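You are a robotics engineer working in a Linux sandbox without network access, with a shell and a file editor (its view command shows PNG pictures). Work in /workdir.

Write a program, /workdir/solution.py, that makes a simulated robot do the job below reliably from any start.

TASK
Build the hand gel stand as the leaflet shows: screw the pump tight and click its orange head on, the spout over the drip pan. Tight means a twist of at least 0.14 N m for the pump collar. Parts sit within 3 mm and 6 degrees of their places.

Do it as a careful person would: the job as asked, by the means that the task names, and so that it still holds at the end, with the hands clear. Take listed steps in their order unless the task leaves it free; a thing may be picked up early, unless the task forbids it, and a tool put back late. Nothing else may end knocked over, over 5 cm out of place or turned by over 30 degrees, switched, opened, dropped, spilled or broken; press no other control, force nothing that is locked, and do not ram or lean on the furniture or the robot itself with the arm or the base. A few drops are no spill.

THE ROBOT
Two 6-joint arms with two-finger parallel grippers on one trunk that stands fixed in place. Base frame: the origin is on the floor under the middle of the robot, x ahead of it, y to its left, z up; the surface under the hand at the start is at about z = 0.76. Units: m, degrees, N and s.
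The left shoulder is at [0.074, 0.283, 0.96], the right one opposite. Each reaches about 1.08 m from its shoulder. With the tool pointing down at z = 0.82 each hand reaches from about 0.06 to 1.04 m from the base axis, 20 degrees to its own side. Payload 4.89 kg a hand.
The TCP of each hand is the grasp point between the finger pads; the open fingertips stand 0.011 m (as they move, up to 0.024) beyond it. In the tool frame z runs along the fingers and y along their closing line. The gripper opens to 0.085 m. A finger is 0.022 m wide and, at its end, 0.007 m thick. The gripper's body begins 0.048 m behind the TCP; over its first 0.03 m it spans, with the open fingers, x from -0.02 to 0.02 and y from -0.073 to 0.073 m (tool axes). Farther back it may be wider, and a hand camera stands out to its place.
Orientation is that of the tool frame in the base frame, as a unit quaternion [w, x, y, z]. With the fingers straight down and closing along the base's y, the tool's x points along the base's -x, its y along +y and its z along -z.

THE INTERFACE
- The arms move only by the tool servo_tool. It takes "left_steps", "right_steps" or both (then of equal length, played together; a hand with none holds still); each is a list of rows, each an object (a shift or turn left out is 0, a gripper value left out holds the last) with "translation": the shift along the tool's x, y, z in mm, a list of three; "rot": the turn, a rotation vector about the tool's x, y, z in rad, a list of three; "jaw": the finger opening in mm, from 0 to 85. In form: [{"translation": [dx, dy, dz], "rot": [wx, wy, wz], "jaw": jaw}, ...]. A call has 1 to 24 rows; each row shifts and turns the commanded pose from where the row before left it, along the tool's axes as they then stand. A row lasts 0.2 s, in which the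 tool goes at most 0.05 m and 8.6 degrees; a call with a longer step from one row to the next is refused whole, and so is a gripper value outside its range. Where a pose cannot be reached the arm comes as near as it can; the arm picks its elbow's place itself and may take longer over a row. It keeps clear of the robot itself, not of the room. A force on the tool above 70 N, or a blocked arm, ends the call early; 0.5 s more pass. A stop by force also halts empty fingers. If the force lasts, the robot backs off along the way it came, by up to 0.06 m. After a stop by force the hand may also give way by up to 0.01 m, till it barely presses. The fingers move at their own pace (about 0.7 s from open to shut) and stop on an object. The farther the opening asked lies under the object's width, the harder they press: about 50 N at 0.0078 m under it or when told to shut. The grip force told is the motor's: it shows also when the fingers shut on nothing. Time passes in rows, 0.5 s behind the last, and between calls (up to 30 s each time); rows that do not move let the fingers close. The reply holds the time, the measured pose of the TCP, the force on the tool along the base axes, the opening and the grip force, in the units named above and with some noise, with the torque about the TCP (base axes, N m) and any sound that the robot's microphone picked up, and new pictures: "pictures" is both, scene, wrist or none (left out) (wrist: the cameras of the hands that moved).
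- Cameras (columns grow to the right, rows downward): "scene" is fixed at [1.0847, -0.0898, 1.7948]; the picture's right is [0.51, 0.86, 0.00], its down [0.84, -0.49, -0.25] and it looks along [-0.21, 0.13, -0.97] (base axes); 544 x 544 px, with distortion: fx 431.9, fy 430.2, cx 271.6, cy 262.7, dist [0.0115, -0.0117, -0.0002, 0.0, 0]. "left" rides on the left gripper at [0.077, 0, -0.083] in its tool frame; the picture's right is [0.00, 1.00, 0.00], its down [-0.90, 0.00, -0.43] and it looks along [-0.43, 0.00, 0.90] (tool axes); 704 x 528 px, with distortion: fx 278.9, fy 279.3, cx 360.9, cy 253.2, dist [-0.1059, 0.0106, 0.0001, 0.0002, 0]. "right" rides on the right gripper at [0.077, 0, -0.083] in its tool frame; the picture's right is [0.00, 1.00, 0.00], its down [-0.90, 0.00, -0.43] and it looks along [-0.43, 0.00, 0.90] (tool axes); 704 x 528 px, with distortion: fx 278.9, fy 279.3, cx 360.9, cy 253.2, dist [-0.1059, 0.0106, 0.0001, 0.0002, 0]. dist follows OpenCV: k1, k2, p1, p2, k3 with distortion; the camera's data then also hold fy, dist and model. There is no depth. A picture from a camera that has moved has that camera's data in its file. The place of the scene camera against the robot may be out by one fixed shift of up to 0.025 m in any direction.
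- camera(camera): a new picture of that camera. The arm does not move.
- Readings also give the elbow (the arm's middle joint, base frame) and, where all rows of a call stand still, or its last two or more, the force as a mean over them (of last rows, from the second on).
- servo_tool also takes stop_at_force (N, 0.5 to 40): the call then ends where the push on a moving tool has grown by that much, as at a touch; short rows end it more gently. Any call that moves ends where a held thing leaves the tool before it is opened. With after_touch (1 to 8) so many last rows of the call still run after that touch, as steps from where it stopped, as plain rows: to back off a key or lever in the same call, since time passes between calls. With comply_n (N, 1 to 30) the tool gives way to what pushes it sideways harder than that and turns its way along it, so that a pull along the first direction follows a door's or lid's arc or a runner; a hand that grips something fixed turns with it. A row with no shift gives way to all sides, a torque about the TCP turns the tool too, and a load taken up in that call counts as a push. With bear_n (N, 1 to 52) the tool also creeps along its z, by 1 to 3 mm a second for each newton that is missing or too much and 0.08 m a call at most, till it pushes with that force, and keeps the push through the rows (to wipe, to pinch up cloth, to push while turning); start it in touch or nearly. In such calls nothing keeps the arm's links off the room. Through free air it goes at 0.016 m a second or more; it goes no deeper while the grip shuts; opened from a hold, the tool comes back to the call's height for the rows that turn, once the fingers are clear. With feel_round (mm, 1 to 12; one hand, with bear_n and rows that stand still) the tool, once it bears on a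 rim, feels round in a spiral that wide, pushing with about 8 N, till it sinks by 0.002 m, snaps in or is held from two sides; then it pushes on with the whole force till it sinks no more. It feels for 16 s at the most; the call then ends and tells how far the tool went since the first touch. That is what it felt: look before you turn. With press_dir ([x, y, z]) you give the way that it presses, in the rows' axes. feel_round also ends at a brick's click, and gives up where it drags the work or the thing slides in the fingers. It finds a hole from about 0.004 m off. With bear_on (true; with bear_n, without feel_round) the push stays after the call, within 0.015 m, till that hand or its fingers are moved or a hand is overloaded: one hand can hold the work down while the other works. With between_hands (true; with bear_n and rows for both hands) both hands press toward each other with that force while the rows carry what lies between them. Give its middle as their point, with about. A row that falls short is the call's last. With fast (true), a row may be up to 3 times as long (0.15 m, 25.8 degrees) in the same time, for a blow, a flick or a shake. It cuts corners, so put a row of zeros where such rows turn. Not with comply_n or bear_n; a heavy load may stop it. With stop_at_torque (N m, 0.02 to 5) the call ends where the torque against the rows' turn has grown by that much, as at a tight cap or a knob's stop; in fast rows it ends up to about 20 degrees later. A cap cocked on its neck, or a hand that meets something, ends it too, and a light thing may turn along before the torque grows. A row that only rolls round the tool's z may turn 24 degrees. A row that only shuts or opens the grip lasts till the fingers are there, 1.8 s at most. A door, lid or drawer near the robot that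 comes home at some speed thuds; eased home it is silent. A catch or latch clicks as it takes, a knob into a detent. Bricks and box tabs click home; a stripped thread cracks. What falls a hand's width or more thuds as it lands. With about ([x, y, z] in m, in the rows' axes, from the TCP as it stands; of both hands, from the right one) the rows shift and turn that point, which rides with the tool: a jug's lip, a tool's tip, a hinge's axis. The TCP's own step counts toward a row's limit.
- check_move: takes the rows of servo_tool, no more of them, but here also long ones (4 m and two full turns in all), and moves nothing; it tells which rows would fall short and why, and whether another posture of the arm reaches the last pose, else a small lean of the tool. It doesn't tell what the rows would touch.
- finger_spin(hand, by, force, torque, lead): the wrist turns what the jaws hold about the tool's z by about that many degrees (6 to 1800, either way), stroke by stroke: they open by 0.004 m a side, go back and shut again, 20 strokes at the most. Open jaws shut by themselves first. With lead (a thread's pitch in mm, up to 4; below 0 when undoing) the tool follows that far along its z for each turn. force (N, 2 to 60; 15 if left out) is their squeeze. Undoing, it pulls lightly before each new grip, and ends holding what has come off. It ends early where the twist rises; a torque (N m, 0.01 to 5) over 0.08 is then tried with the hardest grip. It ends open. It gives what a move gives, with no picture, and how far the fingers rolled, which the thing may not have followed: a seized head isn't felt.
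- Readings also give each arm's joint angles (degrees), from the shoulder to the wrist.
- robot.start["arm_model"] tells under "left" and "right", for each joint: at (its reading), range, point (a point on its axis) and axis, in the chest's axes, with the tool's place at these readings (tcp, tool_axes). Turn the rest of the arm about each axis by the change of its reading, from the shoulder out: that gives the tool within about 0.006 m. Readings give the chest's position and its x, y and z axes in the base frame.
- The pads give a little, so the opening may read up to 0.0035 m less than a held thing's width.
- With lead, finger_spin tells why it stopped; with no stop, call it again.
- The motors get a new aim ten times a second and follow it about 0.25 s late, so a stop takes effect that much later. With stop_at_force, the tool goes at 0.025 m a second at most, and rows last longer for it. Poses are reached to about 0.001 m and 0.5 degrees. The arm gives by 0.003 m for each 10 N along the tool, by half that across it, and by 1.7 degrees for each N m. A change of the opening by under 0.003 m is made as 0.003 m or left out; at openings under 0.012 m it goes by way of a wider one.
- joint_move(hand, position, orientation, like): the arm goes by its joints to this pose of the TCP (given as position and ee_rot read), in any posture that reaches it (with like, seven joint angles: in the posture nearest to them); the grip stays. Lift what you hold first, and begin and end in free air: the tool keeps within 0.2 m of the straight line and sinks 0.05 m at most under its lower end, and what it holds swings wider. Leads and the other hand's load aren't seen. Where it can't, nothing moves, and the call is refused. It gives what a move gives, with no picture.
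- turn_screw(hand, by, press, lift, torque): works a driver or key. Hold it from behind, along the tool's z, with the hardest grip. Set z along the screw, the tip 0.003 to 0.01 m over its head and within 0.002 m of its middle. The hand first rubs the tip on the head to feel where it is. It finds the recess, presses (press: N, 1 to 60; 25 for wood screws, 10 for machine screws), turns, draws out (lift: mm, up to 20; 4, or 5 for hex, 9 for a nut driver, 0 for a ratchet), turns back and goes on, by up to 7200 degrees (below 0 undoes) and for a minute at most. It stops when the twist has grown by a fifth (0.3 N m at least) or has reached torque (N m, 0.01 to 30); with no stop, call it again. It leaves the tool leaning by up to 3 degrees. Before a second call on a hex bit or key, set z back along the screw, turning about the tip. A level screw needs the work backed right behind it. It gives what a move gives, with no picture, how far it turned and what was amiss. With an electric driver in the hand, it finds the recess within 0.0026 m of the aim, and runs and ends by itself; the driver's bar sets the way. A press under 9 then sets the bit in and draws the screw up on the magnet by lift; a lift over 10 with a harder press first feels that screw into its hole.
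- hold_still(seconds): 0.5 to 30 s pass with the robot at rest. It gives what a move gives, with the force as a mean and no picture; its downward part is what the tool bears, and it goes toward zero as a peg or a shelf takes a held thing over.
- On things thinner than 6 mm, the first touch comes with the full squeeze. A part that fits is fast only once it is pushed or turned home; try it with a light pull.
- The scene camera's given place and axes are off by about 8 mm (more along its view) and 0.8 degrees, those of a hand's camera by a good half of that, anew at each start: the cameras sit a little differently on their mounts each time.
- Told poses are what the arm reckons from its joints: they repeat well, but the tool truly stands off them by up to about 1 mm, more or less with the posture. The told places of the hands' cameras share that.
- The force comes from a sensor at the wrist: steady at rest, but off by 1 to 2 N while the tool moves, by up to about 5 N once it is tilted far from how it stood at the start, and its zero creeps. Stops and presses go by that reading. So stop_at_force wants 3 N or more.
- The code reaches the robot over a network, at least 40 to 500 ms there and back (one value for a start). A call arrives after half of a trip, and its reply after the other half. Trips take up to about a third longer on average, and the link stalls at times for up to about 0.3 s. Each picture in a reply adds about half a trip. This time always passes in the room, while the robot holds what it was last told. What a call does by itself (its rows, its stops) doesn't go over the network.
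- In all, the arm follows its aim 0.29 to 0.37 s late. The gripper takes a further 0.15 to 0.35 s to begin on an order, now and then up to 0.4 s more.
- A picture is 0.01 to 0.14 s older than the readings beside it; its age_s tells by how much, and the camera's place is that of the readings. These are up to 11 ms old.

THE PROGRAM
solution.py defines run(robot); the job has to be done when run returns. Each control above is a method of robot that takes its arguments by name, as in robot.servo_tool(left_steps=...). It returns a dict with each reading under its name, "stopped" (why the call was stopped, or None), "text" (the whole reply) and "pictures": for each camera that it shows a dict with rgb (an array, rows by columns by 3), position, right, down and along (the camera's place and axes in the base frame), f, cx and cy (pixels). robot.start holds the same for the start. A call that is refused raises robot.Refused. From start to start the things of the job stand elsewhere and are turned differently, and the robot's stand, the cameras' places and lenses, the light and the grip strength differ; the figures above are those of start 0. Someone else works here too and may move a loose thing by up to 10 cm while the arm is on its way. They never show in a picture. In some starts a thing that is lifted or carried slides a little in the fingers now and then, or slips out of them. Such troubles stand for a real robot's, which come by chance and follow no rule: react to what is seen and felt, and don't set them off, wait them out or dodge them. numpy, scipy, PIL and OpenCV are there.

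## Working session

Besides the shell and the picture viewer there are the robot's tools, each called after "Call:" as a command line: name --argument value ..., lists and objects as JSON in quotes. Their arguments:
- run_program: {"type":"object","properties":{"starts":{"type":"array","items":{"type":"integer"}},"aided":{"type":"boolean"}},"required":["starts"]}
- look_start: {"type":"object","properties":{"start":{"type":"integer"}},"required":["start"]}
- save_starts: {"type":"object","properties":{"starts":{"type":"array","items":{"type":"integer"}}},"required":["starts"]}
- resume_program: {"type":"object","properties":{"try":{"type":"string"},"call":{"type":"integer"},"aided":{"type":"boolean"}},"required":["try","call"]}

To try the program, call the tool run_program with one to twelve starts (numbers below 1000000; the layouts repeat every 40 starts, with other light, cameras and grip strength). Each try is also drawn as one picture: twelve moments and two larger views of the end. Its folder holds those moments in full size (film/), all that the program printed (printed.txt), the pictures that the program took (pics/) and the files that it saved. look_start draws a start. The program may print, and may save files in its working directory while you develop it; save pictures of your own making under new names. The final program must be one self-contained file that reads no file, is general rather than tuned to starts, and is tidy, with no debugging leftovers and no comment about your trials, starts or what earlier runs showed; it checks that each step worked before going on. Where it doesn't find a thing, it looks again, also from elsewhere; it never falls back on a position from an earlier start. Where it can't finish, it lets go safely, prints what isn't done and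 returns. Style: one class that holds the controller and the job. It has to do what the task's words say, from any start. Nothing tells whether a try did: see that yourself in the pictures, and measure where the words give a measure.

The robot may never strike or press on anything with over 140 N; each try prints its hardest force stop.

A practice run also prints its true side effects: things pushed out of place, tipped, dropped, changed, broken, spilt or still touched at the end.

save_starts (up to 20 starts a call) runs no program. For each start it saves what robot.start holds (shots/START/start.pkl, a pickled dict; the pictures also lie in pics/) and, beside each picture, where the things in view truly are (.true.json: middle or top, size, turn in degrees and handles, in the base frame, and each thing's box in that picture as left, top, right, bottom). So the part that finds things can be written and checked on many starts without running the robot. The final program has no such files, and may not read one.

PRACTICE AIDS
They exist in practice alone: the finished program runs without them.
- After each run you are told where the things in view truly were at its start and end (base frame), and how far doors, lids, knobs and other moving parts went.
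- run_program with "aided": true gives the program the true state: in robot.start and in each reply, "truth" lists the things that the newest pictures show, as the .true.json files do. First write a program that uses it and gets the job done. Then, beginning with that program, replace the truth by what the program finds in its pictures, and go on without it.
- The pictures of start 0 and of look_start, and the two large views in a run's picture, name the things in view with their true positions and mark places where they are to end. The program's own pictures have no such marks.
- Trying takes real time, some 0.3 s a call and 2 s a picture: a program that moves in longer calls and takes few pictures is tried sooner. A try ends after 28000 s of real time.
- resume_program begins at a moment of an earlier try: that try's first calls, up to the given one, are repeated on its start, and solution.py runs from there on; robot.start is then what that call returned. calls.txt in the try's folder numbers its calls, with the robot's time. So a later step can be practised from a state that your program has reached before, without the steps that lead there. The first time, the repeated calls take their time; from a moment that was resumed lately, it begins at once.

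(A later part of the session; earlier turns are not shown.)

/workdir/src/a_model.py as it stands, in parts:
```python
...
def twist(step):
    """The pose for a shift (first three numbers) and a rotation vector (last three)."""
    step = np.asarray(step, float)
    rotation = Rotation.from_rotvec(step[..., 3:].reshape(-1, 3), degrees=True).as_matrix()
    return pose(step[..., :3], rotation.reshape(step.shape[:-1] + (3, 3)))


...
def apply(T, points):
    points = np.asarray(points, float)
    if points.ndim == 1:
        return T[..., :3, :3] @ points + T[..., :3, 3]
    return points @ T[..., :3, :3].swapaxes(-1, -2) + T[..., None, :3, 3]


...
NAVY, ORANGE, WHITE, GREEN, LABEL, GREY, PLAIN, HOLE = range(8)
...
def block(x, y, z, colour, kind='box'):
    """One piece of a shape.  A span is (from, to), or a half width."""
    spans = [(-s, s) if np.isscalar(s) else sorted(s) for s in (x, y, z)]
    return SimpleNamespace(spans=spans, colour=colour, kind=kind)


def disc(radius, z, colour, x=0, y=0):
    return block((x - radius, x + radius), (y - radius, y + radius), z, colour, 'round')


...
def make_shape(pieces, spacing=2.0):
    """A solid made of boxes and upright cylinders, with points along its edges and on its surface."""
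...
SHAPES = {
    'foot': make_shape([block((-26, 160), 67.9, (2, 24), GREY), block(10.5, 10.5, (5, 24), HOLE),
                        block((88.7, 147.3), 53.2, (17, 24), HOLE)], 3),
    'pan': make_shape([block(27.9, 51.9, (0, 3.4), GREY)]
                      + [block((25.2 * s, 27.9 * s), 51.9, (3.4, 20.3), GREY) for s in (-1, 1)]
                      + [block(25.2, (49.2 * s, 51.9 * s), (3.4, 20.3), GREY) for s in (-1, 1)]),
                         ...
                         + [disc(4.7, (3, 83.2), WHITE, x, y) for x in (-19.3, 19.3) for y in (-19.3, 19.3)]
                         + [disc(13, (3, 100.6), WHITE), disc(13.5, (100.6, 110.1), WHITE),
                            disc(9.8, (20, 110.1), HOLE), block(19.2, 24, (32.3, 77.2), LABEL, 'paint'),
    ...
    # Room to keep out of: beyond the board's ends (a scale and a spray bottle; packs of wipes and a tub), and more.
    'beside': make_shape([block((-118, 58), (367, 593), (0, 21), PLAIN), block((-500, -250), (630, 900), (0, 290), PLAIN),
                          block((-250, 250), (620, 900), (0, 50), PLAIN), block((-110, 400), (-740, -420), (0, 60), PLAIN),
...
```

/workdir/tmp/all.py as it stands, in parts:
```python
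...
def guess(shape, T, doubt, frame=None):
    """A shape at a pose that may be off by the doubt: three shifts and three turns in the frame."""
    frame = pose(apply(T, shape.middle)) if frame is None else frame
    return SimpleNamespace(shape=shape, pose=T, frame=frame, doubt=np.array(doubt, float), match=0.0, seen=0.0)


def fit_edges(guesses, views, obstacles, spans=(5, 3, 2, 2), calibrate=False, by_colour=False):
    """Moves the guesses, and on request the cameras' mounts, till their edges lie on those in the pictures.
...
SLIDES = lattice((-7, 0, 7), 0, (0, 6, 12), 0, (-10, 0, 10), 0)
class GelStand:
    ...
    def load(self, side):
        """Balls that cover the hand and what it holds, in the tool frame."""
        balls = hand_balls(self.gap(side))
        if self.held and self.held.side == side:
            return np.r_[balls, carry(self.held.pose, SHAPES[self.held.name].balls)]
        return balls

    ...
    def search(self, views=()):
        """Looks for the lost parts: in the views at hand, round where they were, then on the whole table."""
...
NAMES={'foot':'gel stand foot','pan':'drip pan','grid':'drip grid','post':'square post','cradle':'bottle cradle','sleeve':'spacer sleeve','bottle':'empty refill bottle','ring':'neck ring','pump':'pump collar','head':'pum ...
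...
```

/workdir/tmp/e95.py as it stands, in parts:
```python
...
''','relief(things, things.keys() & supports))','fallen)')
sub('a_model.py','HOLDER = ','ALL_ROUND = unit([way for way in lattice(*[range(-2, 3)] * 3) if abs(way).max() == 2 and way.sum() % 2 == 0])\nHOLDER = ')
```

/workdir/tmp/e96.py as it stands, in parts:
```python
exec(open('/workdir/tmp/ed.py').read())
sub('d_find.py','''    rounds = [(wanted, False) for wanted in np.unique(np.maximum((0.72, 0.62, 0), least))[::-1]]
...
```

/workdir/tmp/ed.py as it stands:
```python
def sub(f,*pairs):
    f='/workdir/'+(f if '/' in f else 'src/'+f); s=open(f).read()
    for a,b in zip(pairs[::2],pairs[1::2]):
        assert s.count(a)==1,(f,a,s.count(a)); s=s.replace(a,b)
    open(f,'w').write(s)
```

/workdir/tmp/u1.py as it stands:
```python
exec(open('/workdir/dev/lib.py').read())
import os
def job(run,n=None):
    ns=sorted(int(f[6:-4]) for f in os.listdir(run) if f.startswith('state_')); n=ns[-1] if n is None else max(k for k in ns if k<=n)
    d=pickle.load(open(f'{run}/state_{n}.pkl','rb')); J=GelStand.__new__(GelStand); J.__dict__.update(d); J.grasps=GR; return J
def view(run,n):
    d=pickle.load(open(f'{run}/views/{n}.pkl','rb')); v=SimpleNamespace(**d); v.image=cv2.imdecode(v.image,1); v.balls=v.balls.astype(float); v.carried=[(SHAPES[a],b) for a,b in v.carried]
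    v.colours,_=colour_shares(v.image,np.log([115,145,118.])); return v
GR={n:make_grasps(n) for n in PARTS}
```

```bash
cd /workdir; cat > tmp/holds.py <<'E'
import sys,re,glob,collections
name=sys.argv[1]
for r in sys.argv[2:]:
  for f in sorted(glob.glob(f'runs/{r}_start*/log.txt')):
    hs=[];n=0;leg=''
    for l in open(f):
        if f' leg {name} ' in l: leg=' '.join(l.split()[4:6]+l.split()[10:12])
        if f' hold {name} ' in l and not n:
            fits=re.findall(r'\| ([\d.]+)/(\d+) \[([^\]]*)\]',l); e=re.search(r'err\[([^\]]*)\]',l)
            m=[float(x[0]) for x in fits]; k=1 if m[1]>m[0]+.08 else 0
            if len(m)>2 and m[2]>m[k]+.16: k=2
            v=[float(x) for x in fits[k][2].split()]
            hs.append('%s%.2f %4.1f° e%s'%('fLS'[k],m[k],v[4],'%.1f'%(sum(float(x)**2 for x in e.group(1).split()[:2])**.5) if e else '?'))
        elif f' lower {name}' in l: n+=1
        elif 'MARK' in l:
            if n: print(f.split('/')[1][-7:],n,leg,' | '.join(hs))
            hs=[];n=0
E
python tmp/holds.py post 042 043 044
```

```text
_start0 1 left final tilt 1>0 f0.80 -0.2° e0.4 | f0.77 -0.2° e1.0 | f0.72  0.0° e1.0
_start1 1 right final tilt 0>0 f0.83  0.0° e1.5 | L0.87  0.4° e1.5 | f0.87 -0.0° e1.3
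start10 1 right final tilt 0>0 f0.88  0.4° e0.9 | f0.88 -0.2° e0.8 | f0.85  0.1° e1.0
start11 1 right final tilt 0>0 f0.84  0.2° e0.5 | f0.78 -0.1° e0.9 | f0.79  0.0° e0.8
start12 1 left final tilt 32>45 L0.85 -0.2° e1.4 | f0.81 -0.1° e0.6 | f0.77  0.1° e0.4
start14 1 right final tilt 0>0 f0.84  0.8° e0.5 | f0.84 -0.6° e0.9 | f0.80 -0.0° e0.5
start19 1 right final tilt 0>0 f0.73  0.2° e0.9 | f0.82 -0.4° e0.2 | f0.78 -0.1° e1.1
start25 1 right final tilt 0>0 L0.84  2.1° e1.5 | L0.87 -1.9° e0.1 | f0.87 -0.1° e0.4
start28 4 right final tilt 0>0 f0.83  0.1° e0.4 | f0.75  0.0° e0.6 | f0.80 -0.0° e1.3
start31 1 right final tilt 0>0 f0.80  0.3° e0.2 | f0.75 -0.2° e0.6 | f0.67  0.2° e1.0
start39 1 right final tilt 0>0 L0.84  2.5° e1.7 | L0.82 -2.2° e0.3 | f0.83 -0.1° e1.1
_start8 2 right final tilt 0>0 L0.81  1.7° e0.5 | L0.89 -1.9° e1.2 | f0.81 -0.1° e1.1
start20 3 right final tilt 0>0 f0.82  0.0° e0.5 | f0.79 -0.0° e0.4 | f0.78  0.2° e1.0
start22 1 left final tilt 0>0 f0.76 -0.1° e0.3 | f0.82  0.8° e1.0 | f0.74 -0.2° e0.2
start29 1 right final tilt 0>0 L0.87  0.1° e0.4 | f0.94  0.0° e1.4 | f0.85  0.1° e1.7
_start3 2 left final tilt 0>0 f0.80  0.1° e0.4 | f0.73 -1.2° e2.3 | f0.78  0.1° e1.8
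start32 1 right final tilt 0>0 f0.79  0.3° e1.0 | f0.85 -0.1° e1.1 | f0.71  0.1° e0.9
start34 1 left final tilt 15>15 f0.81 -0.5° e0.6 | f0.77  0.1° e0.7 | f0.81 -0.2° e0.8
start35 2 left final tilt 0>0 f0.76  0.0° e0.5 | L0.75 -1.3° e2.2 | f0.73  0.3° e1.7
start38 1 right final tilt 1>0 f0.84  0.6° e0.7 | f0.75  0.1° e1.5 | f0.73 -0.1° e0.9
start41 2 right final tilt 0>0 L0.79  0.9° e0.1 | f0.83 -0.6° e0.4 | f0.81  0.0° e0.5
start52 1 left final tilt 0>0 f0.83 -0.1° e0.7 | f0.79  0.1° e0.5 | f0.76  0.1° e0.7
_start7 1 left final tilt 0>0 f0.76 -0.5° e1.0 | f0.71  0.1° e1.1 | f0.76  0.1° e0.9
start13 13 left final tilt 0>0 L0.82  1.7° e2.2 | f0.68 -0.5° e1.2 | f0.77  0.5° e2.0
start15 1 left final tilt 0>0 f0.76  0.1° e0.1 | f0.81  0.5° e0.4 | f0.82  0.0° e0.2
start17 1 right final tilt 0>0 f0.84  0.0° e0.4 | f0.89  0.0° e0.8 | f0.78  0.1° e0.6
start18 1 right final tilt 0>0 f0.87  0.3° e1.6 | L0.91 -0.5° e1.1 | f0.87 -0.1° e1.7
_start2 1 right final tilt 0>0 f0.83  0.4° e1.2 | f0.85 -0.1° e0.9 | f0.80  0.0° e0.6
start21 1 right final tilt 0>0 f0.74 -0.0° e1.2 | f0.76  0.1° e1.5 | f0.74 -0.1° e2.3
start22 13 left final tilt 0>0 f0.74  0.0° e0.1 | f0.68 -1.1° e2.9 | f0.75  0.4° e2.3
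start22 6 right final tilt 15>15 f0.84  0.2° e1.1 | f0.81  0.1° e0.9 | f0.76 -0.1° e0.7
start26 1 left final tilt 0>0 L0.86  2.4° e1.0 | f0.78 -1.8° e0.7 | f0.68  0.2° e1.6
_start4 2 left final tilt 0>0 f0.70 -0.0° e0.3 | f0.67  0.0° e2.6 | f0.72  0.3° e1.4
_start5 1 left final tilt 0>0 f0.79 -0.5° e0.2 | f0.69  0.3° e0.7 | f0.72 -0.2° e0.2
_start6 1 right final tilt 15>15 f0.69 -0.2° e0.8 | L0.73 -0.7° e1.3 | f0.74  0.1° e1.4
_start9 3 left final tilt 0>0 f0.83 -0.4° e0.3 | L0.76 -1.2° e1.7 | f0.72  0.4° e1.2
```

```bash
cd /workdir; cat > tmp/e97.py <<'E'
exec(open('/workdir/tmp/ed.py').read())
sub('a_model.py',"+ [disc(13, (3, 100.6), WHITE), disc(13.5, (100.6, 110.1), WHITE),","+ [block(19.3, 19.3, (0, 3), WHITE), disc(13, (3, 100.6), WHITE), disc(13.5, (100.6, 110.1), WHITE),",
"'beside': make_shape([block((-118, 58), (367, 593), (0, 21), PLAIN),","'beside': make_shape([block((-115, 55), (370, 590), (0, 18), PLAIN), block((-118, 58), (367, 593), (0, 21), PLAIN),\n                         ")
E
python tmp/e97.py; cat > tmp/h1.py <<'E'
exec(open('/workdir/tmp/u1.py').read())
import collections
def hold(v,G,name,firm,margin,loose=(3,.5,3,1,8,1),big=.16):
    tool=v.tool; ob=[(SHAPES[n],T) for n,T in v.things.items()]
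    def fit(slide,doubt,spans):
        f=guess(SHAPES[name],tool@twist(slide)@G,doubt,tool); fit_edges([f],[v],ob,spans); return f
    a=fit(np.zeros(6),firm,(4,3,2,2)); b=fit(np.zeros(6),loose,(16,10,6,3,2,2))
    f=b if b.match>a.match+margin(a.seen) else a
    if f.match<.66 and f.seen>100:
        c=max([fit(s,loose,(8,5,3,2,2)) for s in SLIDES],key=lambda g:g.match)
        if c.match>f.match+big: f=c
    return (inv(tool)@f.pose if f.match>=.45 else G),f.match
VAR={'none':None,'old':((.5,.5,.5,1,3,1),lambda s:.08),'t1':((.5,.5,.5,.7,1,.7),lambda s:.08*max(1,(300/max(s,30))**.5)),'t2':((.3,.5,.3,.4,.5,.4),lambda s:.08*max(1,(500/max(s,30))**.5))}
out=[]
for run in sys.argv[2:]:
    ns=sorted(int(f[:-4]) for f in os.listdir(run+'/views')); key=None
    for n in ns:
        d=pickle.load(open(f'{run}/views/{n}.pkl','rb')); h=d['held']
        if not h or h['side']!=d['camera']: key=None; continue
        k=(h['name'],h['start'].tobytes())
        if k!=key: key=k; G={a:h['pose'] for a in VAR}; i=0
        i+=1
        if i>4 or not h['final'] or h['name'] in('pan','cradle','head','ring'): continue
        v=SimpleNamespace(**d); v.image=cv2.imdecode(v.image,1); v.balls=v.balls.astype(float); v.carried=[]
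        t=v.truth.get(NAMES[h['name']]); row={}
        if i==2 and n+2 in ns+[0] or i==2 and n+3 in ns: pass
        for a,p in VAR.items():
            m=0
            if p: G[a],m=hold(v,G[a],h['name'],*p)
            if t: row[a]=(apply(v.tool@G[a],SHAPES[h['name']].middle)-1000*np.array(t['centre']),m)
        if row: out.append((run,n,h['name'],i,row))
    pickle.dump(out,open(sys.argv[1],'wb'))
E
R=$(ls -d runs/04[234]_start*); A=$(echo "$R" | awk 'NR%2'); B=$(echo "$R" | awk 'NR%2==0'); (timeout 570 python tmp/h1.py tmp/h_a.pkl $A & timeout 570 python tmp/h1.py tmp/h_b.pkl $B; wait); cat > tmp/h2.py <<'E'
import pickle,numpy as np,collections
o=pickle.load(open('tmp/h_a.pkl','rb'))+pickle.load(open('tmp/h_b.pkl','rb')); print(len({r[0] for r in o}),'runs')
for name in ('grid','post','sleeve','bottle','pump','sign'):
    rows=[r for r in o if r[2]==name and r[3]==4]
    print(name,len(rows))
    for a in rows[0][4]:
        e=np.array([r[4][a][0] for r in rows]); xy=np.hypot(*e[:,:2].T); z=abs(e[:,2])
        print('   %-5s xy med %.2f p80 %.2f p95 %.2f max %.1f | z med %.2f p95 %.2f max %.1f | match %.2f'%(a,*np.percentile(xy,(50,80,95,100)),*np.percentile(z,(50,95,100)),np.mean([r[4][a][1] for r in rows])))
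E
python tmp/h2.py
```

```text
35 runs
grid 41
   none  xy med 0.59 p80 0.88 p95 1.24 max 1.5 | z med 0.53 p95 6.64 max 9.7 | match 0.00
   old   xy med 0.61 p80 1.02 p95 1.35 max 1.4 | z med 0.32 p95 1.58 max 3.9 | match 0.69
   t1    xy med 0.60 p80 1.02 p95 1.37 max 1.4 | z med 0.31 p95 1.58 max 3.9 | match 0.69
   t2    xy med 0.63 p80 0.99 p95 1.38 max 1.4 | z med 0.32 p95 1.59 max 4.0 | match 0.69
post 37
   none  xy med 0.78 p80 1.15 p95 1.57 max 5.4 | z med 0.60 p95 1.79 max 7.4 | match 0.00
   old   xy med 1.00 p80 1.66 p95 2.12 max 6.6 | z med 0.61 p95 2.14 max 7.3 | match 0.75
   t1    xy med 0.95 p80 1.34 p95 1.83 max 6.6 | z med 0.58 p95 1.60 max 7.3 | match 0.75
   t2    xy med 0.90 p80 1.28 p95 2.09 max 6.6 | z med 0.54 p95 1.39 max 7.3 | match 0.74
sleeve 37
   none  xy med 0.71 p80 1.10 p95 1.31 max 1.7 | z med 0.52 p95 1.96 max 2.5 | match 0.00
   old   xy med 0.85 p80 1.26 p95 1.70 max 2.0 | z med 0.39 p95 0.85 max 1.0 | match 0.83
   t1    xy med 0.86 p80 1.24 p95 1.59 max 2.0 | z med 0.41 p95 0.94 max 1.3 | match 0.83
   t2    xy med 0.85 p80 1.20 p95 1.59 max 2.0 | z med 0.39 p95 0.98 max 1.6 | match 0.83
bottle 39
   none  xy med 0.76 p80 1.23 p95 1.64 max 3.3 | z med 2.87 p95 3.86 max 4.1 | match 0.00
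   old   xy med 0.99 p80 1.32 p95 1.64 max 2.0 | z med 0.71 p95 3.36 max 3.7 | match 0.71
   t1    xy med 0.97 p80 1.32 p95 1.64 max 2.0 | z med 0.73 p95 3.43 max 3.7 | match 0.70
   t2    xy med 0.99 p80 1.26 p95 1.50 max 2.0 | z med 0.55 p95 3.37 max 3.8 | match 0.71
pump 34
   none  xy med 0.73 p80 1.06 p95 1.61 max 4.1 | z med 0.63 p95 1.27 max 1.4 | match 0.00
   old   xy med 1.19 p80 1.48 p95 1.87 max 5.0 | z med 0.68 p95 1.79 max 2.6 | match 0.75
   t1    xy med 1.13 p80 1.43 p95 1.85 max 5.0 | z med 0.66 p95 1.77 max 2.7 | match 0.75
   t2    xy med 0.74 p80 1.34 p95 1.58 max 5.1 | z med 0.65 p95 1.73 max 2.6 | match 0.75
sign 36
   none  xy med 0.64 p80 1.02 p95 1.40 max 2.4 | z med 0.43 p95 6.94 max 21.5 | match 0.00
   old   xy med 0.87 p80 1.39 p95 2.02 max 10.8 | z med 0.35 p95 1.45 max 2.6 | match 0.78
   t1    xy med 0.87 p80 1.39 p95 2.00 max 10.8 | z med 0.35 p95 1.43 max 2.5 | match 0.78
   t2    xy med 0.80 p80 1.42 p95 3.44 max 10.7 | z med 0.41 p95 1.67 max 13.8 | match 0.78
```

```bash
cd /workdir && wc -l src/*.py solution.py && cat dev/build.sh && grep -n "def check_hold" -A75 src/q_hand.py && cat tmp/h1.py | head -80
```

```text
   283 src/a_model.py
   155 src/b_arm.py
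   164 src/c_fit.py
   276 src/d_find.py
   198 src/m_move.py
    70 src/n_look.py
   129 src/o_search.py
   144 src/p_plan.py
   311 src/q_hand.py
   116 src/r_job.py
  2016 solution.py
  3862 total
#!/bin/bash
# build.sh [lab]: solution.py from src, with the logging harness appended on request
cd /workdir; if [ "$1" = lab ]; then shift; cat src/[a-z]_*.py dev/draw.py dev/lab.py "$@" > solution.py; else cat src/[a-z]_*.py > solution.py; fi
92:    def check_hold(self, view):
93-        """Measures how the part sits between the fingers."""
94-        held, tool = self.held, self.tool(self.held.side)
95-        view = SimpleNamespace(**{**vars(view), 'carried': []})
96-
97-        def fit(slide, doubt, spans):
98-            found = guess(SHAPES[held.name], tool @ twist(slide) @ held.pose, doubt, tool)
99-            fit_edges([found], [view], self.scenery(), spans)
100-            return found
101-
102-        def better(old, new, margin):
103-            return new if new.match > old.match + margin else old
104-
105-        firm, loose = (0.5, 0.5, 0.5, 1, 3, 1), (3, 0.5, 3, 1, 8, 1)
106-        found = better(fit(np.zeros(6), firm, (4, 3, 2, 2)), fit(np.zeros(6), loose, (16, 10, 6, 3, 2, 2)), 0.08)
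107-        if found.match < 0.66 and found.seen > 100:
108-            fits = [fit(slide, loose, (8, 5, 3, 2, 2)) for slide in SLIDES]
109-            found = better(found, max(fits, key=lambda slid: slid.match), 0.16)
110-        if found.match < 0.45:
111-            raise RuntimeError(f'the {held.name} does not sit in the hand as it should')
112-        held.pose = inv(tool) @ found.pose
113-
114-    def let_go(self):
115-        held, self.held = self.held, None
116-        self.things[held.name] = self.tool(held.side) @ held.pose
117-        self.set_jaw(held.side, opening_for(held.width))
118-        self.back_out(held.side)
119-
120-    def put_down(self, goal):
121-        """Sets the held part down at a pose."""
122-        held = self.held
123-        self.travel(held.side, pose(LIFT * Z) @ goal @ inv(held.pose))
124-        with contextlib.suppress(RuntimeError):
125-            self.check_hold(self.look(held.side))
126-        tool = goal @ inv(held.pose)
127-        if not self.line(held.side, pose(5 * Z) @ tool, step=3, stop_at_force=5):
128-            self.line(held.side, pose(-8 * Z) @ tool, step=1, stop_at_force=4)
129-        self.let_go()
130-
131-    def empty_hand(self):
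132-        """After a step went wrong: puts down what is held.  What has slipped out is in its seat or lost."""
133-        held = self.held
134-        if held and self.gripping(held.side):
135-            grasp = np.array([(inv(held.pose), held.width, 0, False)], self.grasps[held.name].dtype)
136-            arm = list(SIDES).index(held.side)
137-            places = [self.rate(held.name, grasp, T) for T in self.resting_places(held.name) + [held.start]]
138-            best = min(places, key=lambda place: place.cost[arm, 0])
139-            self.put_down(best.tool[arm, 0] @ held.pose if np.isfinite(best.cost[arm, 0]) else held.start)
140-        elif held:
141-            self.held, self.things[held.name] = None, self.tool(held.side) @ held.pose
142-            if self.offset(held.name)[0] < 15:
143-                self.things[held.name] = self.seat(held.name)
144-                self.set_jaw(held.side, opening_for(held.width))
145-                self.back_out(held.side)
146-            else:
147-                self.lose(held.name, self.things[held.name])
148-                self.line(held.side, pose(STAND_OFF * Z) @ self.aim[held.side], step=5, stop_at_force=10)
149-
150-    # ------------------------------------------------------------------------------------------------- fitting
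151-    def line_up(self):
152-        """Brings the held part over its seat, and measures it and what takes it.
153-        Returns the pose in which it has to pass each of its gates, taken down to the height of the seat."""
154-        held = self.held
155-        name, side, gates = held.name, held.side, PARTS[held.name].gates
156-        mates = [mate for mate, _ in gates]
157-
158-        def hover():
159-            return pose((PARTS[name].rise + 14) * Z) @ self.seat_on(name, mates[0]) @ inv(held.pose)
160-
161-        points, normals = [], []
162-        for mate, height in gates:
163-            shape, T = SHAPES[mate], self.things[mate]
164-            near = np.argsort(norm(apply(T, shape.skin) - apply(self.seat(name), height * Z), axis=1))[:300]
165-            points.append(apply(T, (shape.skin + shape.normal)[near]))
166-            normals.append(shape.normal[near] @ T[:3, :3].T)
167-        tools = pose(lattice((-60, -30, 0, 30, 60), (-60, -30, 0, 30, 60), (15, 45))) @ hover()
exec(open('/workdir/tmp/u1.py').read())
import collections
def hold(v,G,name,firm,margin,loose=(3,.5,3,1,8,1),big=.16):
    tool=v.tool; ob=[(SHAPES[n],T) for n,T in v.things.items()]
    def fit(slide,doubt,spans):
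        f=guess(SHAPES[name],tool@twist(slide)@G,doubt,tool); fit_edges([f],[v],ob,spans); return f
    a=fit(np.zeros(6),firm,(4,3,2,2)); b=fit(np.zeros(6),loose,(16,10,6,3,2,2))
    f=b if b.match>a.match+margin(a.seen) else a
    if f.match<.66 and f.seen>100:
        c=max([fit(s,loose,(8,5,3,2,2)) for s in SLIDES],key=lambda g:g.match)
        if c.match>f.match+big: f=c
    return (inv(tool)@f.pose if f.match>=.45 else G),f.match
VAR={'none':None,'old':((.5,.5,.5,1,3,1),lambda s:.08),'t1':((.5,.5,.5,.7,1,.7),lambda s:.08*max(1,(300/max(s,30))**.5)),'t2':((.3,.5,.3,.4,.5,.4),lambda s:.08*max(1,(500/max(s,30))**.5))}
out=[]
for run in sys.argv[2:]:
    ns=sorted(int(f[:-4]) for f in os.listdir(run+'/views')); key=None
    for n in ns:
        d=pickle.load(open(f'{run}/views/{n}.pkl','rb')); h=d['held']
        if not h or h['side']!=d['camera']: key=None; continue
        k=(h['name'],h['start'].tobytes())
        if k!=key: key=k; G={a:h['pose'] for a in VAR}; i=0
        i+=1
        if i>4 or not h['final'] or h['name'] in('pan','cradle','head','ring'): continue
        v=SimpleNamespace(**d); v.image=cv2.imdecode(v.image,1); v.balls=v.balls.astype(float); v.carried=[]
        t=v.truth.get(NAMES[h['name']]); row={}
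        if i==2 and n+2 in ns+[0] or i==2 and n+3 in ns: pass
        for a,p in VAR.items():
            m=0
            if p: G[a],m=hold(v,G[a],h['name'],*p)
            if t: row[a]=(apply(v.tool@G[a],SHAPES[h['name']].middle)-1000*np.array(t['centre']),m)
        if row: out.append((run,n,h['name'],i,row))
    pickle.dump(out,open(sys.argv[1],'wb'))
```

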